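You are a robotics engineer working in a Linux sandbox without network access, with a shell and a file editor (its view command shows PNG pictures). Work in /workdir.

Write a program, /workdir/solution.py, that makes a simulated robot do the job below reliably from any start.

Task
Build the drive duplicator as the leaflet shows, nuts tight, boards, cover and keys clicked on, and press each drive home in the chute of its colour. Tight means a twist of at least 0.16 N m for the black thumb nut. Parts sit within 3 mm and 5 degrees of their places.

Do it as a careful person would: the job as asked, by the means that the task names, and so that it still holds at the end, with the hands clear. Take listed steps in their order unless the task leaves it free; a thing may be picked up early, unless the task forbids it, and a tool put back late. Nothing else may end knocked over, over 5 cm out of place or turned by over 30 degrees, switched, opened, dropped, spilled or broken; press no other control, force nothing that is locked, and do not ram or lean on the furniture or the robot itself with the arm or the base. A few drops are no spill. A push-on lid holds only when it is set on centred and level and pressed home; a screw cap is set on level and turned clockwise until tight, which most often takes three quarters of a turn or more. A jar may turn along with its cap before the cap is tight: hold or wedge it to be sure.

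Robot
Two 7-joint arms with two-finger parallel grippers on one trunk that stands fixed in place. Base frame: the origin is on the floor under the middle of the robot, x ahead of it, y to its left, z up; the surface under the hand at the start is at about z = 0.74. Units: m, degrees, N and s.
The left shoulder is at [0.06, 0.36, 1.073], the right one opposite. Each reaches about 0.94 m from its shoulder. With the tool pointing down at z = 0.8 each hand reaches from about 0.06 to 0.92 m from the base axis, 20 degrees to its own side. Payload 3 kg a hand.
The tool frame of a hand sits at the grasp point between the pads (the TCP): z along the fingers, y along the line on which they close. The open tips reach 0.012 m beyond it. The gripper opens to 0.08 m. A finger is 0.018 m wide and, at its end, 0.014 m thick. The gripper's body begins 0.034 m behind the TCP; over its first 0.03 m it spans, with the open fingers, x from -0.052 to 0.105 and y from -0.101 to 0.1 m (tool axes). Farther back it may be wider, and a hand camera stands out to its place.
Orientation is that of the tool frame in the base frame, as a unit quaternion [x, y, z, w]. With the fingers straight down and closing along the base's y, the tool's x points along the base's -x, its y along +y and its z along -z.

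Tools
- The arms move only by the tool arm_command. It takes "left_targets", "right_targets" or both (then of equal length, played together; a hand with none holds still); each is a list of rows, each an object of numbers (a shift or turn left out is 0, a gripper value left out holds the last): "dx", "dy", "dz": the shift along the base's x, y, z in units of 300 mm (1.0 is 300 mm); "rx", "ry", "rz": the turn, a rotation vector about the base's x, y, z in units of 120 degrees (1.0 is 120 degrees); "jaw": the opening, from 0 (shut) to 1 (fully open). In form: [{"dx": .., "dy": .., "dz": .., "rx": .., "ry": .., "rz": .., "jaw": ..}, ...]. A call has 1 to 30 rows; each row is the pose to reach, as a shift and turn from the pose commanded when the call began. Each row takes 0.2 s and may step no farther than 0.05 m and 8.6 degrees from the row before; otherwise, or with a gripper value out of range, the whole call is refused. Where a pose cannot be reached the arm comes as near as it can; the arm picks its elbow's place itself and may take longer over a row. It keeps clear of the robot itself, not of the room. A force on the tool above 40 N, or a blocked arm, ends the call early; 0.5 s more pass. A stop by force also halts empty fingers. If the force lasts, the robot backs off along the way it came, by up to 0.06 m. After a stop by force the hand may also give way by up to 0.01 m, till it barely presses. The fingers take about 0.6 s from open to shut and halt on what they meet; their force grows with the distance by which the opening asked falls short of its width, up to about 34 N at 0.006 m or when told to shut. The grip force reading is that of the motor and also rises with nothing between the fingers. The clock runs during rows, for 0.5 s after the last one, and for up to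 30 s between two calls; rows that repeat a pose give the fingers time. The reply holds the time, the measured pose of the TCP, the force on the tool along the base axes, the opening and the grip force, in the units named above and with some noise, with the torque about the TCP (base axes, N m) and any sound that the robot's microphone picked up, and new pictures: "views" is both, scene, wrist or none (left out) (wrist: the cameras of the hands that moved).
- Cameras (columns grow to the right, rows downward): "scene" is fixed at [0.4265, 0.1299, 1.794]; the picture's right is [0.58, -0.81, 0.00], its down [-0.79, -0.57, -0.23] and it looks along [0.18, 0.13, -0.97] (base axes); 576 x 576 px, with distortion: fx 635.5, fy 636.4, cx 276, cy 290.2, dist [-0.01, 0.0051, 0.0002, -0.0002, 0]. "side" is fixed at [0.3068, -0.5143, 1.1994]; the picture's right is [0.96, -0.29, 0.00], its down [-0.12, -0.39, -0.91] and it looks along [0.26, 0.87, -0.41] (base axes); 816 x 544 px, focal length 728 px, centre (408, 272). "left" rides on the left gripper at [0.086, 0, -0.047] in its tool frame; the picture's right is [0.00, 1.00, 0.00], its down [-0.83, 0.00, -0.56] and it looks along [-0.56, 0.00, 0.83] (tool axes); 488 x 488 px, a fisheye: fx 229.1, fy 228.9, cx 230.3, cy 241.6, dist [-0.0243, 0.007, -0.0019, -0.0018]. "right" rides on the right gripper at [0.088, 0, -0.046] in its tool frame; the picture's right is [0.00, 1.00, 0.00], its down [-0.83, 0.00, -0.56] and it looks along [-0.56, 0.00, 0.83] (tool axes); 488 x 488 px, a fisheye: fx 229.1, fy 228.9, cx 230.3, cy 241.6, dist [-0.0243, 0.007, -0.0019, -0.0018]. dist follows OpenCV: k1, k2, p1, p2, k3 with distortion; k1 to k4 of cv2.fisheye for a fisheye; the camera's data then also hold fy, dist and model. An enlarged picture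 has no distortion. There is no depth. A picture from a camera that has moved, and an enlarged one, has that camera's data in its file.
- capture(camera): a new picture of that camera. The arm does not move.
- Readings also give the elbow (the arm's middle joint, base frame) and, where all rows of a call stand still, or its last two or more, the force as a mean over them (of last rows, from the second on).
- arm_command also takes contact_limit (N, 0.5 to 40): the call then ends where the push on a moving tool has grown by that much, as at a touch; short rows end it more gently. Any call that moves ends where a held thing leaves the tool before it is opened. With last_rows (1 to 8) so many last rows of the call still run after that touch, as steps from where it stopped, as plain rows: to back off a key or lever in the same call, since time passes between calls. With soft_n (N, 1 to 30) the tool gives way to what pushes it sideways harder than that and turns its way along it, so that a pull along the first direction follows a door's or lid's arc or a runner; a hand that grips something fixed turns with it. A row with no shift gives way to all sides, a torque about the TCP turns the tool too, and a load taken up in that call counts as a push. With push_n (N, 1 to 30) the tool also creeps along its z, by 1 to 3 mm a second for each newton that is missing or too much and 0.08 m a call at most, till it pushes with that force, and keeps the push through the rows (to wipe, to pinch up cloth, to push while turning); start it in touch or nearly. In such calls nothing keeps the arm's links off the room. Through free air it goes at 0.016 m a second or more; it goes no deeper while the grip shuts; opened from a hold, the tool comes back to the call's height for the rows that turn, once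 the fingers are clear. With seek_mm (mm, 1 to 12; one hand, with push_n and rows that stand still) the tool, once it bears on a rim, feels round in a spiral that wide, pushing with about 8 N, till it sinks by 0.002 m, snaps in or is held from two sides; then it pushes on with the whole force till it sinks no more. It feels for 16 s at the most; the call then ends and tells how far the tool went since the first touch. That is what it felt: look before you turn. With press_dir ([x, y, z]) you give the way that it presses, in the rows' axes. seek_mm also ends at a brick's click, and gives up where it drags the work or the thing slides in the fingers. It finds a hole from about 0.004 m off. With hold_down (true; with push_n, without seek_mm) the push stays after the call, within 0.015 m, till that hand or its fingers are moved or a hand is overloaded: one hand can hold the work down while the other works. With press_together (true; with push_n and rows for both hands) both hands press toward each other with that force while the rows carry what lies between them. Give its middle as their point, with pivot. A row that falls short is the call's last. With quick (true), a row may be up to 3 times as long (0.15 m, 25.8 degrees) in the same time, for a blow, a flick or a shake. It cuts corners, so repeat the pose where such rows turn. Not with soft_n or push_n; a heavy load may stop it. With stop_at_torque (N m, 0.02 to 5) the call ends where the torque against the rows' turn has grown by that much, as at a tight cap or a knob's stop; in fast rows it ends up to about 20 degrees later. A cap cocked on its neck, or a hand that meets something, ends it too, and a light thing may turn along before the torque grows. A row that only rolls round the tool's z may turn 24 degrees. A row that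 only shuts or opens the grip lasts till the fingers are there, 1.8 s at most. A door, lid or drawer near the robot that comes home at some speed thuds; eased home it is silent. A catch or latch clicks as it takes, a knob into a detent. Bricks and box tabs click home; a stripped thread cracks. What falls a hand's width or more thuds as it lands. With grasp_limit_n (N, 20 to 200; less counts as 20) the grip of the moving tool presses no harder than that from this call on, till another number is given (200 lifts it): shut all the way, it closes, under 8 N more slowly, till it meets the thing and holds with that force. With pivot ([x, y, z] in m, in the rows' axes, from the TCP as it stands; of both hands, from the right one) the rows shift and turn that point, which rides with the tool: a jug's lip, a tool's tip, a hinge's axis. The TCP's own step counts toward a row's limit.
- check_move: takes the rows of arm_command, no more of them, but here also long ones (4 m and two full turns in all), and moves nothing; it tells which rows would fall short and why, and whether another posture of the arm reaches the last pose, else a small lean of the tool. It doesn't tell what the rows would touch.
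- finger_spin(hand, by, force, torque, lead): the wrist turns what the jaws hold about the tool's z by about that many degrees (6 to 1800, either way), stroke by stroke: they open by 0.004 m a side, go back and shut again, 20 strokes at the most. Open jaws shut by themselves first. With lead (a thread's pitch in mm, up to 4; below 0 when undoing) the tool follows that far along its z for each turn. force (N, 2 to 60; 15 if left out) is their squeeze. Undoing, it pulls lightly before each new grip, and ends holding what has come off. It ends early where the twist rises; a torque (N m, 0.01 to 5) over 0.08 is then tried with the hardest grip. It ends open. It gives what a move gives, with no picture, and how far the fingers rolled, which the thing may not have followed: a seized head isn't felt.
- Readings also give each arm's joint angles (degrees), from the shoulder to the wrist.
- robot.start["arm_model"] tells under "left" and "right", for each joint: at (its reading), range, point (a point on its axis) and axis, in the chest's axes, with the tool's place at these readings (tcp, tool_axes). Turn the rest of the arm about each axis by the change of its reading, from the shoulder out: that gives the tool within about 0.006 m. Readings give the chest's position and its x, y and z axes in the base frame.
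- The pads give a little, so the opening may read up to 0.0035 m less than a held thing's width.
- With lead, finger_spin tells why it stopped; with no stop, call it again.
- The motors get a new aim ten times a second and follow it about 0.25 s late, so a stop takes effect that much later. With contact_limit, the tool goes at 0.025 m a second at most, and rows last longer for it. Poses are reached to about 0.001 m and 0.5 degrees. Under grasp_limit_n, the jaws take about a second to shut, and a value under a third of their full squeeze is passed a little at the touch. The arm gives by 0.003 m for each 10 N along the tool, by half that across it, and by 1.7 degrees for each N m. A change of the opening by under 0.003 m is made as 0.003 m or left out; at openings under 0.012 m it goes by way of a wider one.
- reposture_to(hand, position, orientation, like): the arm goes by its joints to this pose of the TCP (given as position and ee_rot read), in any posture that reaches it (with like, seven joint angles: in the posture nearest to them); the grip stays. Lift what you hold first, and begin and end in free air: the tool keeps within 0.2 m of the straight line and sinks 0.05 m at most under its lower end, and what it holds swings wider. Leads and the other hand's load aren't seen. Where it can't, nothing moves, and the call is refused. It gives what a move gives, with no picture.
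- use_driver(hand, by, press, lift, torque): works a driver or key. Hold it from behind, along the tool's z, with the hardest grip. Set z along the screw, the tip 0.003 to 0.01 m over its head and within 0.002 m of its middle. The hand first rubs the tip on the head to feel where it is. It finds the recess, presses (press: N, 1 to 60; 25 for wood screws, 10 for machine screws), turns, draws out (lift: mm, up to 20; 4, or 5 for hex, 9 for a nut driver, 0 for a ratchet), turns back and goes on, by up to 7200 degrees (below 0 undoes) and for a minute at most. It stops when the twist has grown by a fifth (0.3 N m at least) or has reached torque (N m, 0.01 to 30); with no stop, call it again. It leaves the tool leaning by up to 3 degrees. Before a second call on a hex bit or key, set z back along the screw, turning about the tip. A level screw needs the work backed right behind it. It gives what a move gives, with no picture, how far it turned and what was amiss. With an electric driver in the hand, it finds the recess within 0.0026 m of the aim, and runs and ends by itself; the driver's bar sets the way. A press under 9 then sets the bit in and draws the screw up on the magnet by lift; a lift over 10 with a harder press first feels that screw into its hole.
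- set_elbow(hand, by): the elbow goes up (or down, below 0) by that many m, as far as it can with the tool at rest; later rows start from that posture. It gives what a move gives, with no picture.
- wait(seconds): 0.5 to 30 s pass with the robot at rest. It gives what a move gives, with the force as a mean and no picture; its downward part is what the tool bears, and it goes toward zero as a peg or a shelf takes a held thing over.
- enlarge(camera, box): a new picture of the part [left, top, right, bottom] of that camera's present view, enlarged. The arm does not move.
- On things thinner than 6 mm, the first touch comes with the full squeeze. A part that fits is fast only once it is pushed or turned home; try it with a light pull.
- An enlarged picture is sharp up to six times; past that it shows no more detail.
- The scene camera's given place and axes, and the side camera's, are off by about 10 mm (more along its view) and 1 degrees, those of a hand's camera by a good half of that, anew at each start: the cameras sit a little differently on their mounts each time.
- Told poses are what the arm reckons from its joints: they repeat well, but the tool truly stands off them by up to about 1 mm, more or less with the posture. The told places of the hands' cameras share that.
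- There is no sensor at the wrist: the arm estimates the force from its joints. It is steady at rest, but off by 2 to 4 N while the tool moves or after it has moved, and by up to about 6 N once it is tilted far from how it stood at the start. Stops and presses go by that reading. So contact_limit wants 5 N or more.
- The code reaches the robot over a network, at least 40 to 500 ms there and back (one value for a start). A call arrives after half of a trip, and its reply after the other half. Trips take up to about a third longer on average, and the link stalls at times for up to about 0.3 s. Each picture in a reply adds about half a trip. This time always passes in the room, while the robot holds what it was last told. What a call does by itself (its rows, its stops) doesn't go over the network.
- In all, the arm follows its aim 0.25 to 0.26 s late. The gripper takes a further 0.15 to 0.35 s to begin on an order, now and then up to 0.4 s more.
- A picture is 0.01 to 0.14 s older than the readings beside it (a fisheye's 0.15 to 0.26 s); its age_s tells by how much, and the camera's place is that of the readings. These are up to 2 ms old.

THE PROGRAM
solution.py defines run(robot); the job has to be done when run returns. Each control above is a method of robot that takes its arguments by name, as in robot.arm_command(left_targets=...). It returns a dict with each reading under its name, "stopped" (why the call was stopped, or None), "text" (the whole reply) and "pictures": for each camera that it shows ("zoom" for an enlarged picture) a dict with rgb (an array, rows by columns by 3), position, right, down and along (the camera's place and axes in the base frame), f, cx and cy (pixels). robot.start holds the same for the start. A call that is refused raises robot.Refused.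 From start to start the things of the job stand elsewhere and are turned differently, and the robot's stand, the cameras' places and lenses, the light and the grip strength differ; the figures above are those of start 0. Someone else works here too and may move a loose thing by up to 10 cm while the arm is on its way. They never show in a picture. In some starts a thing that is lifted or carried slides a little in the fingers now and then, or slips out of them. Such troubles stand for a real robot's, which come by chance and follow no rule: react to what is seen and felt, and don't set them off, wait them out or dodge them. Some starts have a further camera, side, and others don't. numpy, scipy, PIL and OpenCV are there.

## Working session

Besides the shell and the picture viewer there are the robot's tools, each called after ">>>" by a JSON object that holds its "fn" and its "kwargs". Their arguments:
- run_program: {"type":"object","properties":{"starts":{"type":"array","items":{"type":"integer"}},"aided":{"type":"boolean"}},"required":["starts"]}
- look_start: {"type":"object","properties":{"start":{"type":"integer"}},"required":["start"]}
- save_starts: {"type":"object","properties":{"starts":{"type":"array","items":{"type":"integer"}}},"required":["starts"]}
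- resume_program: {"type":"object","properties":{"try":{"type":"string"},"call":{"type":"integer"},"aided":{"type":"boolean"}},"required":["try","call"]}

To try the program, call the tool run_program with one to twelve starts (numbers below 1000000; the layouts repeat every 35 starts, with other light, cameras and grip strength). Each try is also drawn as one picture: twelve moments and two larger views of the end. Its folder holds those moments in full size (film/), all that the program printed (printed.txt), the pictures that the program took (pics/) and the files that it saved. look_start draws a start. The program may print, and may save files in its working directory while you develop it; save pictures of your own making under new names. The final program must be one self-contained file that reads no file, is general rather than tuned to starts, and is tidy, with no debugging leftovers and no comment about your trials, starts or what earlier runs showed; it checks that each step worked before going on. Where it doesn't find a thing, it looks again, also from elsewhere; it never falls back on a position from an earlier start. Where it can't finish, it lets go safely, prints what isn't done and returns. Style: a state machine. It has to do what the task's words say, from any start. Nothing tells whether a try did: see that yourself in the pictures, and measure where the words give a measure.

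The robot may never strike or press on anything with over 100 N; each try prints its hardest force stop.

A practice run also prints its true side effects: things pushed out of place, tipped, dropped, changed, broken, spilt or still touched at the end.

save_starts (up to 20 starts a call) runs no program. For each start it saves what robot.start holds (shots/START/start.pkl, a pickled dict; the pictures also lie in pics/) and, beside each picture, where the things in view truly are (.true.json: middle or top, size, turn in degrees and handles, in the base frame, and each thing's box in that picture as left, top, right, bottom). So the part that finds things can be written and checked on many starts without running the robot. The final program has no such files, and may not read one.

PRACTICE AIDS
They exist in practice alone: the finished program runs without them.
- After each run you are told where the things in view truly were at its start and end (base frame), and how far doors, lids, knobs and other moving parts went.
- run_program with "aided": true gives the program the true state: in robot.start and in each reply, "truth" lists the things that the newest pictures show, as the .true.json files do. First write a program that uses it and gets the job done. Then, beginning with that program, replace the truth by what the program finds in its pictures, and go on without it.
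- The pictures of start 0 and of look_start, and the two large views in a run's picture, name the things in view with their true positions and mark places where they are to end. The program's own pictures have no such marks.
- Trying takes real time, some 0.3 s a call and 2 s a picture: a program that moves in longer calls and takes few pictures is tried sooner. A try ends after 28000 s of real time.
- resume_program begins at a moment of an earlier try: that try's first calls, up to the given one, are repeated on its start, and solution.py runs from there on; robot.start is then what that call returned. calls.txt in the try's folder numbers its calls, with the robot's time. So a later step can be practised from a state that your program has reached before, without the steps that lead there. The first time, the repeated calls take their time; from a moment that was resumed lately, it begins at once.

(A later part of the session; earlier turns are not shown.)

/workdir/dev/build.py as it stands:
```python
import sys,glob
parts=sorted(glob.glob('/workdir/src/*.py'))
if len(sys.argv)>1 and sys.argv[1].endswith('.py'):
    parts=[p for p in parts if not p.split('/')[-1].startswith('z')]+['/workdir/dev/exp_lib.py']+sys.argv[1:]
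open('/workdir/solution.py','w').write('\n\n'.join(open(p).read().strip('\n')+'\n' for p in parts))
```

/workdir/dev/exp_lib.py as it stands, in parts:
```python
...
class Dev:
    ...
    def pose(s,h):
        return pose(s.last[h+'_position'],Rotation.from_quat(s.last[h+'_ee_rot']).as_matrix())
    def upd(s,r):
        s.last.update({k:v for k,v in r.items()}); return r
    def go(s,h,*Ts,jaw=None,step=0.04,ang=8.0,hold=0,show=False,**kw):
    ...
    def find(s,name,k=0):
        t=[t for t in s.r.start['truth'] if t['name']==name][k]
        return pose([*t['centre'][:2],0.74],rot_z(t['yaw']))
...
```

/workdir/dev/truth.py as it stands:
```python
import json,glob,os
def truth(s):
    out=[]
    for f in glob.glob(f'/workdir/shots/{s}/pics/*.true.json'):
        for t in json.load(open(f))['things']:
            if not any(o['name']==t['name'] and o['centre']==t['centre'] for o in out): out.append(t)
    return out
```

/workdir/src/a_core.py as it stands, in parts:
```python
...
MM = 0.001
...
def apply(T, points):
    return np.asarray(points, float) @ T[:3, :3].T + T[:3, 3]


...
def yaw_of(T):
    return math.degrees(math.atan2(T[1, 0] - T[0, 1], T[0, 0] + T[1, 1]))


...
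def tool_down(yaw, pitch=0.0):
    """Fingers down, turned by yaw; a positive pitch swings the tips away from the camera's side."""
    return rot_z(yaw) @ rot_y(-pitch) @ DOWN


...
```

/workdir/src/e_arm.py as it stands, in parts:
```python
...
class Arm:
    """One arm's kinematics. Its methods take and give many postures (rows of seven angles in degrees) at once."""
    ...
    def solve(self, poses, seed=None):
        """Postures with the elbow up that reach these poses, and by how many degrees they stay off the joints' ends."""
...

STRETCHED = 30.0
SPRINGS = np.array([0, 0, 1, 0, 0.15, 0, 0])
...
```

>>> {"fn": "run_program", "kwargs": {"starts": [14]}}

```text
start 14: the program ran to its end; ended at 98 s after 51 calls; force stops 0; side effects: none; picture: runs/009_start14/film.png
truly, at the start (base frame, m): duplicator base middle [0.66, 0.167, 0.759], turned -81.0 degrees; orange drive chute middle [0.813, 0.217, 0.766], turned -89.0 degrees; teal drive chute middle [0.871, 0.202, 0.766], turned -90.0 degrees; clamp bar middle [0.85, 0.374, 0.747], turned 72.0 degrees; clamp bar middle [0.661, 0.566, 0.747], turned 152.0 degrees; connector board middle [0.503, -0.035, 0.747], turned -22.0 degrees; target drive middle [0.798, -0.035, 0.817], turned -82.0 degrees; connector board middle [0.609, -0.013, 0.747], turned 128.0 degrees; source drive middle [0.85, -0.027, 0.817], turned -82.0 degrees; black thumb nut middle [0.517, 0.136, 0.746], turned 155.0 degrees; black thumb nut middle [0.682, -0.059, 0.746], turned -167.0 degrees; switch board middle [0.461, 0.262, 0.751], turned -162.0 degrees; display module middle [0.526, 0.375, 0.748], turned 62.0 degrees; switch cover middle [0.642, 0.371, 0.748], turned -128.0 degrees; white key cap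 middle [0.723, 0.423, 0.746], turned 32.0 degrees; red key cap middle [0.515, 0.465, 0.746], turned -106.0 degrees
truly, at the end (base frame, m): duplicator base middle [0.66, 0.167, 0.759], turned -81.0 degrees; orange drive chute middle [0.813, 0.217, 0.766], turned -89.0 degrees; teal drive chute middle [0.871, 0.202, 0.766], turned -90.0 degrees; clamp bar middle [0.85, 0.374, 0.747], turned 72.0 degrees; clamp bar middle [0.661, 0.566, 0.747], turned 152.0 degrees; connector board middle [0.503, -0.035, 0.747], turned -22.0 degrees; target drive middle [0.798, -0.035, 0.817], turned -82.0 degrees; connector board middle [0.609, -0.013, 0.747], turned 128.0 degrees; source drive middle [0.85, -0.027, 0.817], turned -82.0 degrees; black thumb nut middle [0.517, 0.136, 0.746], turned 155.0 degrees; black thumb nut middle [0.682, -0.059, 0.746], turned -167.0 degrees; switch board middle [0.461, 0.262, 0.751], turned -162.0 degrees; display module middle [0.526, 0.375, 0.748], turned 62.0 degrees; switch cover middle [0.642, 0.371, 0.748], turned -128.0 degrees; white key cap middle [0.723, 0.423, 0.746], turned 32.0 degrees; red key cap middle [0.515, 0.465, 0.746], turned -106.0 degrees
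 [-0.25, 0.07, -0.01] w 0.0799 0.1 
[-1.9, 15.7, 2.5, 127.6, -1.0, 36.8, 1.4]
go left t=82.5 stopped None p [863.3 359.4 941.7] err [-36.7  -0.6  -8.3] 0.00 F [1.1, 0.9, 0.6] M [-0.14, 0.03, -0.04] w 0.0799 0.1 left hand out of reach, approached as far as the arm can: row 18 (row 18: the arm is stretched; short by 0.007 m and 0.0 degrees)
[0.1, 68.5, -0.3, 28.2, 0.3, 83.3, 0.0]
left dt 4.3 maxdq 120 want [ -0.  -1.   0. 149.   0.  32.  -0.] diff [ 1.  -0.  -1.  -0.   0.1 -0.1  0. ] err [0.  0.  0.2] 0.11 None [1.2, 0.5, 0.0] 
    after [0.2 0.  0.1] 0.11 [1.2, 0.5, 0.1]
5.5 clock: 93.5
left_position: [0.5002, 0.36, 0.9001]
left_ee_rot: [-0.001, 1.0, 0.0, 0.0]
left_ft_force: [1.2, 0.4, 0.1]
left_mean force: [1.2, 0.48, 0.13]
left_moment: [-0.11, 0.04, -0.03]
left_grip_width: 0.0
left_gripper_force: 17.8
left_joint angles: [1.0, -0.5, -1.0, 148.7, 0.1, 31.9, 0.0]
left_elbow: [0.14, 0.36, 1.3901]
right_position: [0.3, -0.6002, 1.0504]
right_ee_rot: [0.342, 0.94, 0.002, 0.001]
right_ft_force: [-1.0, 0.0, -0.4]
right_mean force: [-0.93, -0.08, -0.43]
right_moment: [0.01, -0.31, 0.04]
right_grip_width: 0.0799
right_gripper_force: 0.1
right_joint angles: [-45.6, -36.8, 0.4, 156.4, 0.6, 60.3, -5.5]
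right_elbow: [-0.0259, -0.2718, 1.376]
chest position: [-0.0001, -0.0001, 1.0729]
chest axes: [[1.0, 0.0, 0.0], [0.0, 1.0, 0.0], [0.0, 0.0, 1.0]]
fingers rolled: 0.0
strokes: 0
stopped: the jaws are shut, and hold nothing
left dt 1.0 maxdq 0 want [ -0.  -1.   0. 149.   0.  32.  -0.] diff [ 1.   0.1 -1.  -0.   0.1  0.   0. ] err [ 0.2 -0.1  0.1] 0.11 None [1.2, 0.5, 0.1] 
    after [0.2 0.  0.1] 0.11 [1.2, 0.4, 0.1]
2.200000000000003 clock: 97.9
left_position: [0.5002, 0.3599, 0.9001]
left_ee_rot: [-0.001, 1.0, 0.0, 0.0]
left_ft_force: [1.2, 0.5, 0.2]
left_mean force: [1.22, 0.49, 0.13]
left_moment: [-0.13, 0.03, -0.05]
left_grip_width: 0.0
left_gripper_force: 16.6
left_joint angles: [1.0, -0.5, -1.0, 148.7, 0.1, 31.9, 0.0]
left_elbow: [0.14, 0.36, 1.3901]
right_position: [0.3, -0.6002, 1.0504]
right_ee_rot: [0.342, 0.94, 0.002, 0.001]
right_ft_force: [-1.0, 0.0, -0.4]
right_mean force: [-0.91, -0.08, -0.4]
right_moment: [0.01, -0.29, 0.04]
right_grip_width: 0.0799
right_gripper_force: 0.1
right_joint angles: [-45.6, -36.8, 0.4, 156.4, 0.6, 60.3, -5.5]
right_elbow: [-0.0259, -0.2718, 1.376]
chest position: [-0.0001, -0.0001, 1.0729]
chest axes: [[1.0, 0.0, 0.0], [0.0, 1.0, 0.0], [0.0, 0.0, 1.0]]
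fingers rolled: 0.0
strokes: 0
stopped: the jaws are shut, and hold nothing
```

```bash
cd /workdir && head -46 runs/009_start14/printed.txt | cut -c1-230
```

```text
right dt 3.0 maxdq 76 want [-45. -37.   0. 156.  -0.  60.  -5.] diff [-0.7 -0.   0.4 -0.1  0.7 -0.  -0.6] err [-0.3 -0.5  0.4] 0.32 None [-0.4, -0.1, -1.4] 
    after [ 0.2 -0.3  0.3] 0.26 [-1.2, -0.5, -1.2]
left dt 2.2 maxdq 16 want [  1. -13.   0. 144.   0.  49.   1.] diff [-0.3 -0.2  0.2  0.1  0.1  0.  -0.2] err [-0.5  0.8  0.5] 0.00 None [0.5, 1.1, -0.4] 
    after [-0.6  0.8  0.3] 0.00 [0.5, 1.1, -0.4]
left dt 4.1 maxdq 100 want [  1. -13.  -0. 144.   0.  49. 101.] diff [-3.6 -0.1  3.7  0.   0.9  0.1 -0.6] err [-0.2 -0.3  0.2] 0.23 None [0.4, -0.3, 0.1] 
    after [-0.2 -0.3  0.1] 0.23 [0.4, -0.3, 0.0]
left dt 6.8 maxdq 249 want [   1.  -13.   -0.  144.    0.   49. -149.] diff [ 3.  -0.1 -3.1  0.1 -0.7 -0.1  0.6] err [0.  0.1 0.5] 0.28 None [-0.5, 0.6, 0.3] 
    after [0.  0.1 0.5] 0.28 [-0.5, 0.5, 0.3]
left dt 1.4 maxdq 17 want [   1.   -1.    0.  149.    0.   32. -149.] diff [ 3.4  0.  -3.5  0.   0.4 -0.2 -0.2] err [ 0.1  0.7 -0.8] 0.28 None [0.8, -0.9, 0.9] 
    after [ 0.2  0.6 -0.3] 0.28 [0.8, -0.6, 1.1]
left dt 1.0 maxdq 2 want [   1.    1.    0.  149.    0.   30. -149.] diff [ 3.4 -0.1 -3.5  0.   0.5 -0.1 -0.3] err [0.2 0.6 0.3] 0.28 None [-0.6, -0.2, 1.3] 
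    after [0.2 0.7 0.4] 0.28 [-0.6, -0.1, 1.4]
left dt 1.5 maxdq 18 want [  11.    8.    1.  145.   19.   44. -154.] diff [-3.  -0.1  2.9  0.2 -0.3 -0.4  0.2] err [ 0.  -0.3  0.3] 0.31 None [0.1, 0.4, -0.1] 
    after [0.1 0.1 0.3] 0.31 [0.2, 0.3, -0.2]
left dt 4.2 maxdq 139 want [ 16.   3.   0. 155.   0.  22. -14.] diff [ 4.2  0.1 -4.  -0.   0.5  0.1 -0.2] err [ 0.1 -0.1  0.1] 0.15 None [-0.2, 0.2, 0.1] 
    after [0.2 0.  0.2] 0.02 [0.3, 0.2, 0.1]
left dt 2.9 maxdq 87 want [-15.   2.  -0. 159. -31.  14.  74.] diff [ 10.5   0.  -10.2   0.1   1.7  -0.3  -1.1] err [ 0.   0.6 -0.1] 0.25 None [0.4, -1.3, -0.6] 
    after [0.2 0.1 0.1] 0.16 [0.7, -1.1, -0.4]
left dt 3.1 maxdq 96 want [ 36.   8.   0. 148.   0.  24. -24.] diff [-2.8  0.   2.7 -0.  -0.8 -0.1  0.5] err [ 0.  -0.4  0.2] 0.19 None [1.0, 0.2, 0.7] 
    after [0.  0.  0.2] 0.26 [1.1, 0.5, 0.5]
left dt 2.8 maxdq 64 want [-0. 41.  0. 84.  0. 55. -0.] diff [ 0.2 -0.1 -0.3  0.4  0.3 -0.3 -0.2] err [-0.6  0.3 -0.3] 0.11 None [1.1, -1.4, 0.2] 
    after [-0.5  0.  -0.2] 0.26 [1.0, -1.3, 0.2]
left dt 1.4 maxdq 16 want [-0. 50.  0. 68.  0. 62. -0.] diff [ 0.2  0.  -0.3 -0.   0.3 -0.1 -0.2] err [ 0.5  0.1 -0.3] 0.11 None [-0.9, 0.0, 0.2] 
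    after [ 0.3  0.2 -0.1] 0.26 [-0.9, -0.4, 0.2]
left dt 1.2 maxdq 7 want [-0. 54.  0. 61.  0. 65. -0.] diff [ 0.2 -0.2 -0.3  0.4  0.3 -0.4 -0.2] err [-0.3 -0.3 -0.5] 0.16 None [-0.5, 0.1, 0.0] 
    after [-0.3 -0.2 -0.1] 0.26 [-0.7, 0.2, 0.3]
left dt 1.1 maxdq 6 want [-0. 57.  0. 55.  0. 68. -0.] diff [ 0.1 -0.4 -0.3  0.7  0.3 -0.5 -0.2] err [-0.4  0.2 -0.2] 0.16 None [-0.3, -0.6, -1.0] 
    after [-0.4  0.2 -0.1] 0.26 [-0.3, -0.6, -1.1]
left dt 2.9 maxdq 70 want [ -0.   3.   0. 125.   0.  51.  -0.] diff [ 0.3 -0.2 -0.4  0.3 -0.  -0.3 -0.1] err [-0.3  0.4  0.1] 0.26 None [1.4, 0.3, 1.0] 
    after [0.1 0.4 0. ] 0.16 [1.4, 0.2, 0.8]
left dt 2.5 maxdq 58 want [ -0. -55.  -0. 159.   0.  76.  -0.] diff [ 0.2 -0.2 -0.3  0.1 -0.2 -0.2  0. ] err [0.3 0.5 0.1] 0.26 None [1.0, -0.1, 0.3] 
    after [0.4 0.4 0. ] 0.26 [1.1, -0.1, 0.1]
left dt 1.3 maxdq 15 want [ 15. -65.  -0. 163.   0.  82.  -5.] diff [-0.2  0.1  0.4  0.   0.1  0.  -0.1] err [ 0.  -0.2 -0.5] 0.26 None [0.5, 0.6, 0.0] 
    after [ 0.4 -0.1 -0.3] 0.26 [0.4, 0.5, 0.1]
left dt 1.6 maxdq 25 want [-10. -62.  -0. 147.   0.  95. -10.] diff [ 0.5  0.  -0.3 -0.  -0.3  0.1  0.4] err [0.  0.2 0.2] 0.16 None [0.8, -0.2, -0.9] 
    after [0.  0.2 0.2] 0.16 [1.2, 0.2, -1.4]
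left dt 2.9 maxdq 70 want [ -0.   8.   0. 128.   0.  44.  -0.] diff [-2.4  0.   2.5 -0.1 -0.4  0.2  0.4] err [ 0.  -0.3  0.2] 0.16 None [-0.8, 0.4, -0.5] 
    after [-0.2 -0.2  0.2] 0.11 [-0.8, 0.4, -0.5]
go left t=72.4 stopped None p [602.9 358.  930.7] err [-0.1  0.   0.7] 0.11 F [0.4, 0.9, 0.8] M [-0.14, -0.13, 0.02] w 0.0799 0.1 
go left t=73.6 stopped None p [602.9 358.2 930.4] err [-0.1  0.2  0.4] 0.11 F [0.0, 0.6, 0.7] M [-0.1, -0.17, 0.01] w 0.0799 0.1 
go left t=74.5 stopped None p [606.  355.8 910.2] err [ 0.  -0.2  0.2] 0.11 F [0.4, 1.0, 1.0] M [-0.16, 0.06, 0.0] w 0.0799 0.1 
go left t=75.7 stopped None p [605.9 356.  910.2] err [-0.1  0.   0.2] 0.11 F [0.7, 1.1, 0.9] M [-0.15, 0.09, 0.01] w 0.0799 0.0 
go left t=76.8 stopped None p [608.6 353.8 890.1] err [-0.4 -0.2  0.1] 0.00 F [-0.1, 0.0, 0.0] M [-0.23, 0.07, -0.01] w 0.0799 0.1 
go left t=78.0 stopped None p [608.6 353.9 890.1] err [-0.4 -0.1  0.1] 0.11 F [0.1, 0.1, 0.2] M [-0.25, 0.07, -0.01] w 0.0799 0.1 
[-1.9, 15.7, 2.5, 127.6, -1.0, 36.8, 1.4]
go left t=82.5 stopped None p [863.3 359.4 941.7] err [-36.7  -0.6  -8.3] 0.00 F [1.1, 0.9, 0.6] M [-0.14, 0.03, -0.04] w 0.0799 0.1 left hand out of reach, approached as far as the arm can: row 18 (row 18: the arm is stretched; s
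```

```bash
cd /workdir && sed -i 's/^STRETCHED = 30.0/STRETCHED = 28.0/' src/e_arm.py && cat >> dev/exp_lib.py <<'E'
def rep(d,h,T):
    q,m=Arm(h,d.r.start).solve(T)
    r=d.upd(d.r.reposture_to(hand=h,position=list(map(float,T[:3,3])),orientation=list(map(float,Rotation.from_matrix(T[:3,:3]).as_quat())),like=list(map(float,q[0]))))
    d.cmd[h]=T; return r
E
cat > dev/e6.py <<'E'
def run(robot):
    d=Dev(robot); h='right'
    D=d.find('target drive'); y=yaw_of(D)
    def probe(tag,yaw,off,lat,zlow):
        p=apply(D,[lat*MM,-(13+off)*MM,0]); R=tool_down(yaw)
        d.go(h,pose([*d.cmd[h][:2,3],0.915],d.cmd[h][:3,:3])); rep(d,h,pose([*p[:2],0.915],R))
        r=d.go(h,pose([*p[:2],0.875],R),jaw=0.0,hold=1,contact_limit=6)
        if not r['stopped']: r=d.go(h,pose([*p[:2],zlow],R),contact_limit=6)
        print(tag,off,lat,'top is %.1f behind TCP'%((0.891-r[h+'_position'][2])*1e3),r['stopped'] and 'touch',r[h+'_ft_force'])
    rep(d,h,pose([0.55,-0.1,1.0],tool_down(y+90)))
    d.go(h,d.cmd[h],jaw=0,hold=3)
    for off in (14,18,22,26,30,35,42,50): probe('back',y+90,off,0,0.81)
    for off in (18,26,35): probe('back-end',y+90,off,-120,0.815)
E
python3 dev/build.py dev/e6.py; python3 - <<'E'
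import sys;sys.path.insert(0,'/workdir/dev')
from truth import truth
for s in range(35):
    t=[t for t in truth(s) if t['name']=='target drive']; print(s,t and (t[0]['centre'][:2],t[0]['yaw']),end='; ')
E
```

```text
0 ([0.674, 0.072], -119.0); 1 ([0.809, -0.122], -73.0); 2 ([0.816, -0.09], -83.0); 3 ([0.759, -0.029], -84.0); 4 ([0.804, -0.098], -90.0); 5 ([0.706, -0.034], -89.0); 6 ([0.742, -0.098], -94.0); 7 ([0.772, -0.059], -76.0); 8 ([0.817, -0.12], -75.0); 9 ([0.768, -0.153], -93.0); 10 ([0.863, -0.058], -102.0); 11 ([0.803, -0.146], -90.0); 12 ([0.818, -0.116], -88.0); 13 ([0.722, -0.132], -73.0); 14 ([0.798, -0.035], -82.0); 15 ([0.722, -0.119], -120.0); 16 ([0.739, -0.06], -87.0); 17 ([0.78, -0.077], -67.0); 18 ([0.737, -0.033], -104.0); 19 ([0.806, -0.1], -93.0); 20 ([0.76, -0.024], -88.0); 21 ([0.775, -0.042], -85.0); 22 ([0.762, -0.029], -102.0); 23 ([0.78, -0.169], -94.0); 24 ([0.762, 0.007], -86.0); 25 ([0.745, -0.089], -78.0); 26 ([0.772, -0.126], -58.0); 27 ([0.728, -0.074], -114.0); 28 ([0.763, -0.041], -90.0); 29 ([0.778, -0.08], -91.0); 30 ([0.803, -0.16], -81.0); 31 ([0.815, -0.122], -89.0); 32 ([0.764, -0.027], -111.0); 33 ([0.711, -0.004], -105.0); 34 ([0.748, -0.082], -54.0); 
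```

>>> {"fn": "run_program", "kwargs": {"starts": [0], "aided": true}}

```text
start 0: the program crashed; ended at 63 s after 36 calls; force stops 0; side effects: none; picture: runs/010_start0/film.png
truly, at the start (base frame, m): duplicator base middle [0.637, 0.275, 0.759], turned -87.0 degrees; orange drive chute middle [0.751, 0.283, 0.766], turned -90.0 degrees; teal drive chute middle [0.825, 0.225, 0.766], turned -85.0 degrees; clamp bar middle [0.414, 0.524, 0.747], turned 52.0 degrees; clamp bar middle [0.467, 0.417, 0.747], turned 78.0 degrees; connector board middle [0.458, 0.033, 0.747], turned 11.0 degrees; target drive middle [0.674, 0.072, 0.817], turned -119.0 degrees; connector board middle [0.565, -0.017, 0.747], turned -179.0 degrees; source drive middle [0.719, 0.047, 0.817], turned -119.0 degrees; black thumb nut middle [0.832, 0.089, 0.746], turned -109.0 degrees; black thumb nut middle [0.453, 0.143, 0.746], turned 93.0 degrees; switch board middle [0.844, 0.598, 0.751], turned 48.0 degrees; display module middle [0.449, 0.277, 0.748], turned 18.0 degrees; switch cover middle [0.596, 0.556, 0.748], turned 84.0 degrees; white key cap middle [0.529, 0.225, 0.746], turned 67.0 degrees; red key cap middle [0.688, 0.42, 0.746], turned -158.0 degrees
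truly, at the end (base frame, m): duplicator base middle [0.637, 0.275, 0.759], turned -87.0 degrees; orange drive chute middle [0.751, 0.283, 0.766], turned -90.0 degrees; teal drive chute middle [0.825, 0.225, 0.766], turned -85.0 degrees; clamp bar middle [0.414, 0.524, 0.747], turned 52.0 degrees; clamp bar middle [0.467, 0.417, 0.747], turned 78.0 degrees; connector board middle [0.458, 0.033, 0.747], turned 11.0 degrees; target drive middle [0.674, 0.072, 0.817], turned -119.0 degrees; connector board middle [0.565, -0.017, 0.747], turned -179.0 degrees; source drive middle [0.719, 0.047, 0.817], turned -119.0 degrees; black thumb nut middle [0.832, 0.089, 0.746], turned -109.0 degrees; black thumb nut middle [0.453, 0.143, 0.746], turned 93.0 degrees; switch board middle [0.844, 0.598, 0.751], turned 48.0 degrees; display module middle [0.449, 0.277, 0.748], turned 18.0 degrees; switch cover middle [0.596, 0.556, 0.748], turned 84.0 degrees; white key cap middle [0.529, 0.225, 0.746], turned 67.0 degrees; red key cap middle [0.688, 0.42, 0.746], turned -158.0 degrees
ies on the row's line, as far along as the tool got p [636.7  92.7 845.8] err [ 0.3 -0.1 35.8] 0.25 F [0.3, -0.1, 3.1] M [-0.16, -0.01, 0.05] w 0.0 26.2 
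back 30 0 top is 45.2 behind TCP touch [0.3, -0.1, 3.1]
go right t=47.2 stopped stopped in row 2 (right hand): the force on the tool changed by as much as was asked; the commanded pose now lies on the row's line, as far along as the tool got p [632.2  95.5 845.7] err [ 0.2  0.2 35.7] 0.25 F [0.1, -0.1, 1.7] M [-0.01, 0.12, 0.08] w 0.0 26.5 
back 35 0 top is 45.3 behind TCP touch [0.1, -0.1, 1.7]
go right t=54.6 stopped stopped in row 2 (right hand): the force on the tool changed by as much as was asked; the commanded pose now lies on the row's line, as far along as the tool got p [626.   98.9 845.7] err [ 0.1  0.2 35.7] 0.25 F [1.6, -0.4, -0.1] M [0.0, 0.14, 0.05] w 0.0 26.5 
back 42 0 top is 45.3 behind TCP touch [1.6, -0.4, -0.1]
go right t=61.7 stopped stopped in row 2 (right hand): the force on the tool changed by as much as was asked; the commanded pose now lies on the row's line, as far along as the tool got p [619.1 102.  845.6] err [ 0.2 -0.5 35.6] 0.25 F [-1.1, -1.1, 2.0] M [0.08, -0.17, 0.05] w 0.0 26.1 
back 50 0 top is 45.4 behind TCP touch [-1.1, -1.1, 2.0]
Traceback (most recent call last):
  File "solution.py", line 565, in run
    for off in (18,26,35): probe('back-end',y+90,off,-120,0.815)
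                           ~~~~~^^^^^^^^^^^^^^^^^^^^^^^^^^^^^^^^
  File "solution.py", line 558, in probe
    d.go(h,pose([*d.cmd[h][:2,3],0.915],d.cmd[h][:3,:3])); rep(d,h,pose([*p[:2],0.915],R))
                                                           ~~~^^^^^^^^^^^^^^^^^^^^^^^^^^^^
  File "solution.py", line 549, in rep
    r=d.upd(d.r.reposture_to(hand=h,position=list(map(float,T[:3,3])),orientation=list(map(float,Rotation.from_matrix(T[:3,:3]).as_quat())),like=list(map(float,q[0]))))
            ~~~~~~~~~~~~~~~~^^^^^^^^^^^^^^^^^^^^^^^^^^^^^^^^^^^^^^^^^^^^^^^^^^^^^^^^^^^^^^^^^^^^^^^^^^^^^^^^^^^^^^^^^^^^^^^^^^^^^^^^^^^^^^^^^^^^^^^^^^^^^^^^^^^^^^^^^^^
Refused: it found no way there; nothing moved
```

```bash
cd /workdir && grep '^back' runs/010_start0/printed.txt; python3 - <<'E'
import cv2,glob
f=sorted(glob.glob('/workdir/runs/010_start0/film/*'));print(f)
E
```

```text
back 14 0 top is 34.3 behind TCP touch [0.1, -1.1, 1.2]
back 18 0 top is 45.1 behind TCP touch [0.4, -0.3, 1.8]
back 22 0 top is 45.4 behind TCP touch [1.7, 0.1, 1.0]
back 26 0 top is 45.2 behind TCP touch [1.2, 0.0, 0.7]
back 30 0 top is 45.2 behind TCP touch [0.3, -0.1, 3.1]
back 35 0 top is 45.3 behind TCP touch [0.1, -0.1, 1.7]
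back 42 0 top is 45.3 behind TCP touch [1.6, -0.4, -0.1]
back 50 0 top is 45.4 behind TCP touch [-1.1, -1.1, 2.0]
['/workdir/runs/010_start0/film/00_0s.png', '/workdir/runs/010_start0/film/01_7s.png', '/workdir/runs/010_start0/film/02_13s.png', '/workdir/runs/010_start0/film/03_19s.png', '/workdir/runs/010_start0/film/04_26s.png', '/workdir/runs/010_start0/film/05_33s.png', '/workdir/runs/010_start0/film/06_33s.png', '/workdir/runs/010_start0/film/07_40s.png', '/workdir/runs/010_start0/film/08_47s.png', '/workdir/runs/010_start0/film/09_55s.png', '/workdir/runs/010_start0/film/10_62s.png', '/workdir/runs/010_start0/film/11_63s.png']
```

```bash
cd /workdir && cat > dev/e6.py <<'E'
def run(robot):
    d=Dev(robot); h='right'
    D=d.find('target drive'); y=yaw_of(D)
    def probe(tag,yaw,off,lat,zlow,jaw=0.0,z0=0.875):
        p=apply(D,[lat*MM,-(13+off)*MM,0]); R=tool_down(yaw)
        d.go(h,pose([*d.cmd[h][:2,3],0.915],d.cmd[h][:3,:3]),jaw=jaw); rep(d,h,pose([*p[:2],0.915],R))
        r=d.go(h,pose([*p[:2],z0],R),hold=1,contact_limit=6)
        if not r['stopped']: r=d.go(h,pose([*p[:2],zlow],R),contact_limit=6)
        print('PROBE',tag,off,lat,'top is %.1f behind TCP'%((0.891-r[h+'_position'][2])*1e3),r['stopped'] and 'touch',r[h+'_ft_force'])
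    rep(d,'left',pose([0.35,0.4,1.05],tool_down(0)))
    rep(d,h,pose([0.55,-0.1,1.0],tool_down(y+90)))
    d.go(h,d.cmd[h],jaw=0,hold=3)
    k=round(D[0,3]*1000)
    if k==674:
        for off,lat in [(56,0),(46,65),(46,80),(46,100),(30,80),(30,92),(30,110),(30,135),(22,110),(14,140),(14,148),(14,155)]: probe('back',y+90,off,lat,0.80)
    if k==711:
        for off,lat in [(14,75),(18,75),(22,75),(30,75),(46,75),(56,75),(30,100),(22,135),(30,135),(60,0),(80,0),(100,0),(110,0)]: probe('camera',y-90,off,lat,0.81)
    if k==706:
        for off in (10,12,14,16,18,20,22,24,26,30): probe('finger',y,off,0,0.85,z0=0.905)
        for off in (90,98,104): probe('end',y,off,0,0.83)
E
python3 dev/build.py dev/e6.py
```

```text
(no output)
```

>>> {"fn": "run_program", "kwargs": {"starts": [0,33,5], "aided": true}}

```text
start 0: the program ran to its end; ended at 107 s after 51 calls; force stops 0; side effects: raid ssd yellow is still touched; picture: runs/011_start0/film.png
truly, at the start (base frame, m): duplicator base middle [0.637, 0.275, 0.759], turned -87.0 degrees; orange drive chute middle [0.751, 0.283, 0.766], turned -90.0 degrees; teal drive chute middle [0.825, 0.225, 0.766], turned -85.0 degrees; clamp bar middle [0.414, 0.524, 0.747], turned 52.0 degrees; clamp bar middle [0.467, 0.417, 0.747], turned 78.0 degrees; connector board middle [0.458, 0.033, 0.747], turned 11.0 degrees; target drive middle [0.674, 0.072, 0.817], turned -119.0 degrees; connector board middle [0.565, -0.017, 0.747], turned -179.0 degrees; source drive middle [0.719, 0.047, 0.817], turned -119.0 degrees; black thumb nut middle [0.832, 0.089, 0.746], turned -109.0 degrees; black thumb nut middle [0.453, 0.143, 0.746], turned 93.0 degrees; switch board middle [0.844, 0.598, 0.751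], turned 48.0 degrees; display module middle [0.449, 0.277, 0.748], turned 18.0 degrees; switch cover middle [0.596, 0.556, 0.748], turned 84.0 degrees; white key cap middle [0.529, 0.225, 0.746], turned 67.0 degrees; red key cap middle [0.688, 0.42, 0.746], turned -158.0 degrees
truly, at the end (base frame, m): duplicator base middle [0.637, 0.275, 0.759], turned -87.0 degrees; orange drive chute middle [0.751, 0.283, 0.766], turned -90.0 degrees; teal drive chute middle [0.825, 0.225, 0.766], turned -85.0 degrees; clamp bar middle [0.414, 0.524, 0.747], turned 52.0 degrees; clamp bar middle [0.467, 0.417, 0.747], turned 78.0 degrees; connector board middle [0.458, 0.033, 0.747], turned 11.0 degrees; target drive middle [0.674, 0.072, 0.817], turned -119.0 degrees; connector board middle [0.565, -0.017, 0.747], turned -179.0 degrees; source drive middle [0.719, 0.047, 0.817], turned -119.0 degrees; black thumb nut middle [0.832, 0.089, 0.746], turned -109.0 degrees; black thumb nut middle [0.453, 0.143, 0.746], turned 93.0 degrees; switch board middle [0.844, 0.598, 0.751], turned 48.0 degrees; display module middle [0.449, 0.277, 0.748], turned 18.0 degrees; switch cover middle [0.596, 0.556, 0.748], turned 84.0 degrees; white key cap middle [0.529, 0.225, 0.746], turned 67.0 degrees; red key cap middle [0.688, 0.42, 0.746], turned -158.0 degrees
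591.4  43.6 845.9] err [ 0.5 -0.2 45.9] 0.14 F [-0.5, 0.9, 0.6] M [-0.11, -0.02, 0.04] w 0.0 26.4 
PROBE back 46 65 top is 45.1 behind TCP touch [-0.5, 0.9, 0.6]
PROBE back 46 80 top is 90.6 behind TCP None [-0.7, -0.9, 1.9]
PROBE back 46 100 top is 91.1 behind TCP None [0.1, 0.6, 0.9]
PROBE back 30 80 top is 90.8 behind TCP None [0.3, 0.4, 1.1]
PROBE back 30 92 top is 91.8 behind TCP None [1.4, -0.8, 3.5]
go right t=66.5 stopped stopped in row 2 (right hand): the force on the tool changed by as much as was asked; the commanded pose now lies on the row's line, as far along as the tool got p [583.3  -3.3 809.6] err [0.2 0.1 9.6] 0.18 F [0.8, -0.5, 4.4] M [-0.14, 0.03, -0.04] w 0.0 26.7 
PROBE back 30 110 top is 81.4 behind TCP touch [0.8, -0.5, 4.4]
go right t=75.5 stopped stopped in row 2 (right hand): the force on the tool changed by as much as was asked; the commanded pose now lies on the row's line, as far along as the tool got p [571.6 -24.9 809.6] err [0.7 0.3 9.6] 0.18 F [2.8, 1.6, 2.2] M [-0.29, 0.31, -0.05] w 0.0 26.2 
PROBE back 30 135 top is 81.4 behind TCP touch [2.8, 1.6, 2.2]
go right t=84.4 stopped stopped in row 2 (right hand): the force on the tool changed by as much as was asked; the commanded pose now lies on the row's line, as far along as the tool got p [590.2  -6.6 809.6] err [0.1 0.6 9.6] 0.18 F [0.4, 0.3, 2.9] M [-0.09, 0.1, 0.05] w 0.0 26.5 
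PROBE back 22 110 top is 81.4 behind TCP touch [0.4, 0.3, 2.9]
go right t=91.4 stopped stopped in row 1 (right hand): the force on the tool changed by as much as was asked; the commanded pose now lies on the row's line, as far along as the tool got p [582.7 -37.1 856.2] err [ 0.2  0.3 56.2] 0.24 F [-1.3, 0.5, 0.3] M [-0.03, -0.1, 0.05] w 0.0 26.2 
PROBE back 14 140 top is 34.8 behind TCP touch [-1.3, 0.5, 0.3]
go right t=98.4 stopped stopped in row 1 (right hand): the force on the tool changed by as much as was asked; the commanded pose now lies on the row's line, as far along as the tool got p [578.8 -43.9 849.7] err [ 0.2  0.5 49.7] 0.48 F [1.4, 0.4, 0.8] M [0.11, 0.14, -0.05] w 0.0 26.2 
PROBE back 14 148 top is 41.3 behind TCP touch [1.4, 0.4, 0.8]
go right t=107.0 stopped stopped in row 2 (right hand): the force on the tool changed by as much as was asked; the commanded pose now lies on the row's line, as far along as the tool got p [575.9 -51.1 809.4] err [ 0.7 -0.6  9.4] 0.41 F [1.5, 2.6, 1.5] M [-0.28, 0.26, 0.0] w 0.0 26.8 
PROBE back 14 155 top is 81.6 behind TCP touch [1.5, 2.6, 1.5]

start 33: the program ran to its end; ended at 120 s after 55 calls; force stops 0; side effects: dup drive0 is still touched; picture: runs/011_start33/film.png
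truly, at the start (base frame, m): duplicator base middle [0.687, 0.228, 0.759], turned -92.0 degrees; orange drive chute middle [0.816, 0.232, 0.766], turned -88.0 degrees; teal drive chute middle [0.872, 0.2, 0.766], turned -90.0 degrees; clamp bar middle [0.58, 0.578, 0.747], turned -44.0 degrees; clamp bar middle [0.805, 0.399, 0.747], turned 140.0 degrees; connector board middle [0.482, 0.041, 0.747], turned 78.0 degrees; target drive middle [0.711, -0.004, 0.817], turned -105.0 degrees; connector board middle [0.539, -0.049, 0.747], turned 83.0 degrees; source drive middle [0.761, -0.017, 0.817], turned -105.0 degrees; black thumb nut middle [0.575, 0.242, 0.746], turned -170.0 degrees; black thumb nut middle [0.578, 0.058, 0.746], turned -172.0 degrees; switch board middle [0.457, 0.4, 0.751], turned 162.0 degrees; display module middle [0.576, 0.429, 0.748], turned 62.0 degrees; switch cover middle [0.661, 0.458, 0.748], turned -95.0 degrees; white key cap middle [0.555, 0.292, 0.746], turned 45.0 degrees; red key cap middle [0.599, 0.37, 0.746], turned 63.0 degrees
truly, at the end (base frame, m): duplicator base middle [0.687, 0.228, 0.759], turned -92.0 degrees; orange drive chute middle [0.816, 0.232, 0.766], turned -88.0 degrees; teal drive chute middle [0.872, 0.2, 0.766], turned -90.0 degrees; clamp bar middle [0.58, 0.578, 0.747], turned -44.0 degrees; clamp bar middle [0.805, 0.399, 0.747], turned 140.0 degrees; connector board middle [0.482, 0.041, 0.747], turned 78.0 degrees; target drive middle [0.71, -0.003, 0.817], turned -105.0 degrees; connector board middle [0.539, -0.049, 0.747], turned 83.0 degrees; source drive middle [0.761, -0.017, 0.817], turned -105.0 degrees; black thumb nut middle [0.575, 0.242, 0.746], turned -170.0 degrees; black thumb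 nut middle [0.578, 0.058, 0.746], turned -172.0 degrees; switch board middle [0.457, 0.4, 0.751], turned 162.0 degrees; display module middle [0.576, 0.429, 0.748], turned 62.0 degrees; switch cover middle [0.661, 0.458, 0.748], turned -95.0 degrees; white key cap middle [0.555, 0.292, 0.746], turned 45.0 degrees; red key cap middle [0.599, 0.37, 0.746], turned 63.0 degrees
amera 18 75 top is 81.0 behind TCP None [-0.7, -0.4, 0.4]
PROBE camera 22 75 top is 80.8 behind TCP None [-0.2, -0.1, 1.7]
PROBE camera 30 75 top is 81.0 behind TCP None [0.8, 0.7, 0.3]
PROBE camera 46 75 top is 81.1 behind TCP None [0.6, -0.4, -0.1]
PROBE camera 56 75 top is 81.0 behind TCP None [0.0, 1.1, 0.0]
PROBE camera 30 100 top is 81.0 behind TCP None [0.5, 1.1, 0.6]
go right t=77.8 stopped stopped in row 1 (right hand): the force on the tool changed by as much as was asked; the commanded pose now lies on the row's line, as far along as the tool got p [ 642.1 -125.4  856.4] err [-0.2 -0.1 46.4] 0.13 F [0.0, 0.4, 0.6] M [-0.02, 0.02, -0.18] w 0.0 26.5 
PROBE camera 22 135 top is 34.6 behind TCP touch [0.0, 0.4, 0.6]
go right t=84.9 stopped stopped in row 1 (right hand): the force on the tool changed by as much as was asked; the commanded pose now lies on the row's line, as far along as the tool got p [ 634.5 -122.8  856.5] err [-0.   0.5 46.5] 0.06 F [0.4, -0.4, 0.5] M [0.11, 0.23, -0.01] w 0.0 26.5 
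PROBE camera 30 135 top is 34.5 behind TCP touch [0.4, -0.4, 0.5]
go right t=95.1 stopped stopped in row 2 (right hand): the force on the tool changed by as much as was asked; the commanded pose now lies on the row's line, as far along as the tool got p [641.7  15.6 834. ] err [ 1.2  0.7 24. ] 0.39 F [1.2, -0.3, 0.3] M [0.0, 0.31, -0.07] w 0.0 26.4 
PROBE camera 60 0 top is 57.0 behind TCP touch [1.2, -0.3, 0.3]
go right t=103.1 stopped stopped in row 2 (right hand): the force on the tool changed by as much as was asked; the commanded pose now lies on the row's line, as far along as the tool got p [621.1  20.2 842. ] err [-0.1  0.1 32. ] 0.18 F [0.7, 0.7, -0.7] M [0.01, 0.34, -0.1] w 0.0 26.4 
PROBE camera 80 0 top is 49.0 behind TCP touch [0.7, 0.7, -0.7]
go right t=111.1 stopped stopped in row 2 (right hand): the force on the tool changed by as much as was asked; the commanded pose now lies on the row's line, as far along as the tool got p [602.4  25.4 836.1] err [ 0.5  0.2 26.1] 0.26 F [-1.1, 1.7, -0.6] M [-0.16, -0.16, -0.03] w 0.0 26.4 
PROBE camera 100 0 top is 54.9 behind TCP touch [-1.1, 1.7, -0.6]
go right t=119.6 stopped stopped in row 2 (right hand): the force on the tool changed by as much as was asked; the commanded pose now lies on the row's line, as far along as the tool got p [592.8  27.3 822.8] err [ 0.6 -0.5 12.8] 0.13 F [0.9, 0.0, -0.5] M [0.03, 0.22, -0.03] w 0.0 26.1 
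PROBE camera 110 0 top is 68.2 behind TCP touch [0.9, 0.0, -0.5]

start 5: the program ran to its end; ended at 98 s after 55 calls; force stops 0; side effects: none; picture: runs/011_start5/film.png
truly, at the start (base frame, m): duplicator base middle [0.641, 0.149, 0.759], turned -90.0 degrees; orange drive chute middle [0.762, 0.149, 0.766], turned -94.0 degrees; teal drive chute middle [0.823, 0.152, 0.766], turned -90.0 degrees; clamp bar middle [0.585, 0.337, 0.747], turned 101.0 degrees; clamp bar middle [0.846, 0.517, 0.747], turned 85.0 degrees; connector board middle [0.402, 0.13, 0.747], turned -132.0 degrees; target drive middle [0.706, -0.034, 0.817], turned -89.0 degrees; connector board middle [0.539, -0.049, 0.747], turned 62.0 degrees; source drive middle [0.758, -0.033, 0.817], turned -89.0 degrees; black thumb nut middle [0.574, -0.128, 0.746], turned 127.0 degrees; black thumb nut middle [0.453, -0.03, 0.746], turned -180.0 degrees; switch board middle [0.582, 0.442, 0.751], turned 90.0 degrees; display module middle [0.414, 0.444, 0.748], turned -133.0 degrees; switch cover middle [0.434, 0.289, 0.748], turned -142.0 degrees; white key cap middle [0.737, 0.421, 0.746], turned -175.0 degrees; red key cap middle [0.523, 0.447, 0.746], turned 87.0 degrees
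truly, at the end (base frame, m): duplicator base middle [0.641, 0.149, 0.759], turned -90.0 degrees; orange drive chute middle [0.762, 0.149, 0.766], turned -94.0 degrees; teal drive chute middle [0.823, 0.152, 0.766], turned -90.0 degrees; clamp bar middle [0.585, 0.337, 0.747], turned 101.0 degrees; clamp bar middle [0.846, 0.517, 0.747], turned 85.0 degrees; connector board middle [0.402, 0.13, 0.747], turned -132.0 degrees; target drive middle [0.706, -0.034, 0.817], turned -89.0 degrees; connector board middle [0.539, -0.049, 0.747], turned 62.0 degrees; source drive middle [0.758, -0.033, 0.817], turned -89.0 degrees; black thumb nut middle [0.574, -0.128, 0.746], turned 127.0 degrees; black thumb nut middle [0.453, -0.03, 0.746], turned -180.0 degrees; switch board middle [0.582, 0.442, 0.751], turned 90.0 degrees; display module middle [0.414, 0.444, 0.748], turned -133.0 degrees; switch cover middle [0.434, 0.289, 0.748], turned -142.0 degrees; white key cap middle [0.737, 0.421, 0.746], turned -175.0 degrees; red key cap middle [0.523, 0.447, 0.746], turned 87.0 degrees
topped in row 2 (right hand): the force on the tool changed by as much as was asked; the commanded pose now lies on the row's line, as far along as the tool got p [673.2 -34.6 857.8] err [ 0.2 -0.   7.8] 0.29 F [-1.8, -1.7, 1.5] M [0.07, -0.21, 0.12] w 0.0 33.0 
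PROBE finger 20 0 top is 33.2 behind TCP touch [-1.8, -1.7, 1.5]
go right t=51.6 stopped stopped in row 2 (right hand): the force on the tool changed by as much as was asked; the commanded pose now lies on the row's line, as far along as the tool got p [671.1 -34.9 872.5] err [ 0.1 -0.3 22.5] 0.16 F [-1.7, -1.2, 0.9] M [0.14, -0.32, 0.01] w 0.0 33.2 
PROBE finger 22 0 top is 18.5 behind TCP touch [-1.7, -1.2, 0.9]
go right t=59.0 stopped stopped in row 2 (right hand): the force on the tool changed by as much as was asked; the commanded pose now lies on the row's line, as far along as the tool got p [669.7 -35.1 857.2] err [ 0.7 -0.5  7.2] 0.26 F [-1.3, -0.6, 2.4] M [-0.05, -0.28, -0.05] w 0.0 32.7 
PROBE finger 24 0 top is 33.8 behind TCP touch [-1.3, -0.6, 2.4]
go right t=66.6 stopped stopped in row 2 (right hand): the force on the tool changed by as much as was asked; the commanded pose now lies on the row's line, as far along as the tool got p [667.6 -34.1 857. ] err [0.6 0.6 7. ] 0.29 F [-0.5, -1.5, 1.9] M [0.21, -0.14, 0.12] w 0.0 33.1 
PROBE finger 26 0 top is 34.0 behind TCP touch [-0.5, -1.5, 1.9]
go right t=74.3 stopped stopped in row 2 (right hand): the force on the tool changed by as much as was asked; the commanded pose now lies on the row's line, as far along as the tool got p [664.2 -35.  857.1] err [ 1.2 -0.2  7.1] 0.26 F [-1.1, -1.4, 1.2] M [0.0, -0.17, 0.04] w 0.0 33.5 
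PROBE finger 30 0 top is 33.9 behind TCP touch [-1.1, -1.4, 1.2]
go right t=82.0 stopped stopped in row 2 (right hand): the force on the tool changed by as much as was asked; the commanded pose now lies on the row's line, as far along as the tool got p [603.8 -35.2 856.4] err [ 0.8  0.6 26.4] 0.23 F [-0.5, -0.9, 1.4] M [-0.07, -0.15, 0.07] w 0.0 33.2 
PROBE end 90 0 top is 34.6 behind TCP touch [-0.5, -0.9, 1.4]
go right t=89.8 stopped stopped in row 2 (right hand): the force on the tool changed by as much as was asked; the commanded pose now lies on the row's line, as far along as the tool got p [595.3 -36.3 851.5] err [ 0.3 -0.4 21.5] 0.38 F [-1.1, -0.8, 1.0] M [0.05, -0.24, 0.0] w 0.0 33.7 
PROBE end 98 0 top is 39.5 behind TCP touch [-1.1, -0.8, 1.0]
PROBE end 104 0 top is 61.5 behind TCP None [-0.8, -1.8, 2.0]
```

```bash
cd /workdir && grep -h 'PROBE' runs/011_start*/printed.txt
```

```text
PROBE back 56 0 top is 91.0 behind TCP None [0.8, 0.7, 0.6]
PROBE back 46 65 top is 45.1 behind TCP touch [-0.5, 0.9, 0.6]
PROBE back 46 80 top is 90.6 behind TCP None [-0.7, -0.9, 1.9]
PROBE back 46 100 top is 91.1 behind TCP None [0.1, 0.6, 0.9]
PROBE back 30 80 top is 90.8 behind TCP None [0.3, 0.4, 1.1]
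PROBE back 30 92 top is 91.8 behind TCP None [1.4, -0.8, 3.5]
PROBE back 30 110 top is 81.4 behind TCP touch [0.8, -0.5, 4.4]
PROBE back 30 135 top is 81.4 behind TCP touch [2.8, 1.6, 2.2]
PROBE back 22 110 top is 81.4 behind TCP touch [0.4, 0.3, 2.9]
PROBE back 14 140 top is 34.8 behind TCP touch [-1.3, 0.5, 0.3]
PROBE back 14 148 top is 41.3 behind TCP touch [1.4, 0.4, 0.8]
PROBE back 14 155 top is 81.6 behind TCP touch [1.5, 2.6, 1.5]
PROBE camera 14 75 top is 34.1 behind TCP touch [-0.6, -0.4, 0.7]
PROBE camera 18 75 top is 81.0 behind TCP None [-0.7, -0.4, 0.4]
PROBE camera 22 75 top is 80.8 behind TCP None [-0.2, -0.1, 1.7]
PROBE camera 30 75 top is 81.0 behind TCP None [0.8, 0.7, 0.3]
PROBE camera 46 75 top is 81.1 behind TCP None [0.6, -0.4, -0.1]
PROBE camera 56 75 top is 81.0 behind TCP None [0.0, 1.1, 0.0]
PROBE camera 30 100 top is 81.0 behind TCP None [0.5, 1.1, 0.6]
PROBE camera 22 135 top is 34.6 behind TCP touch [0.0, 0.4, 0.6]
PROBE camera 30 135 top is 34.5 behind TCP touch [0.4, -0.4, 0.5]
PROBE camera 60 0 top is 57.0 behind TCP touch [1.2, -0.3, 0.3]
PROBE camera 80 0 top is 49.0 behind TCP touch [0.7, 0.7, -0.7]
PROBE camera 100 0 top is 54.9 behind TCP touch [-1.1, 1.7, -0.6]
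PROBE camera 110 0 top is 68.2 behind TCP touch [0.9, 0.0, -0.5]
PROBE finger 10 0 top is -12.5 behind TCP touch [-0.5, -0.4, 2.2]
PROBE finger 12 0 top is -12.6 behind TCP touch [-1.0, -1.9, 1.5]
PROBE finger 14 0 top is 5.2 behind TCP touch [-0.5, -1.6, 0.6]
PROBE finger 16 0 top is 16.4 behind TCP touch [-1.1, -1.8, 1.7]
PROBE finger 18 0 top is 13.0 behind TCP touch [-1.1, -1.8, 0.3]
PROBE finger 20 0 top is 33.2 behind TCP touch [-1.8, -1.7, 1.5]
PROBE finger 22 0 top is 18.5 behind TCP touch [-1.7, -1.2, 0.9]
PROBE finger 24 0 top is 33.8 behind TCP touch [-1.3, -0.6, 2.4]
PROBE finger 26 0 top is 34.0 behind TCP touch [-0.5, -1.5, 1.9]
PROBE finger 30 0 top is 33.9 behind TCP touch [-1.1, -1.4, 1.2]
PROBE end 90 0 top is 34.6 behind TCP touch [-0.5, -0.9, 1.4]
PROBE end 98 0 top is 39.5 behind TCP touch [-1.1, -0.8, 1.0]
PROBE end 104 0 top is 61.5 behind TCP None [-0.8, -1.8, 2.0]
```

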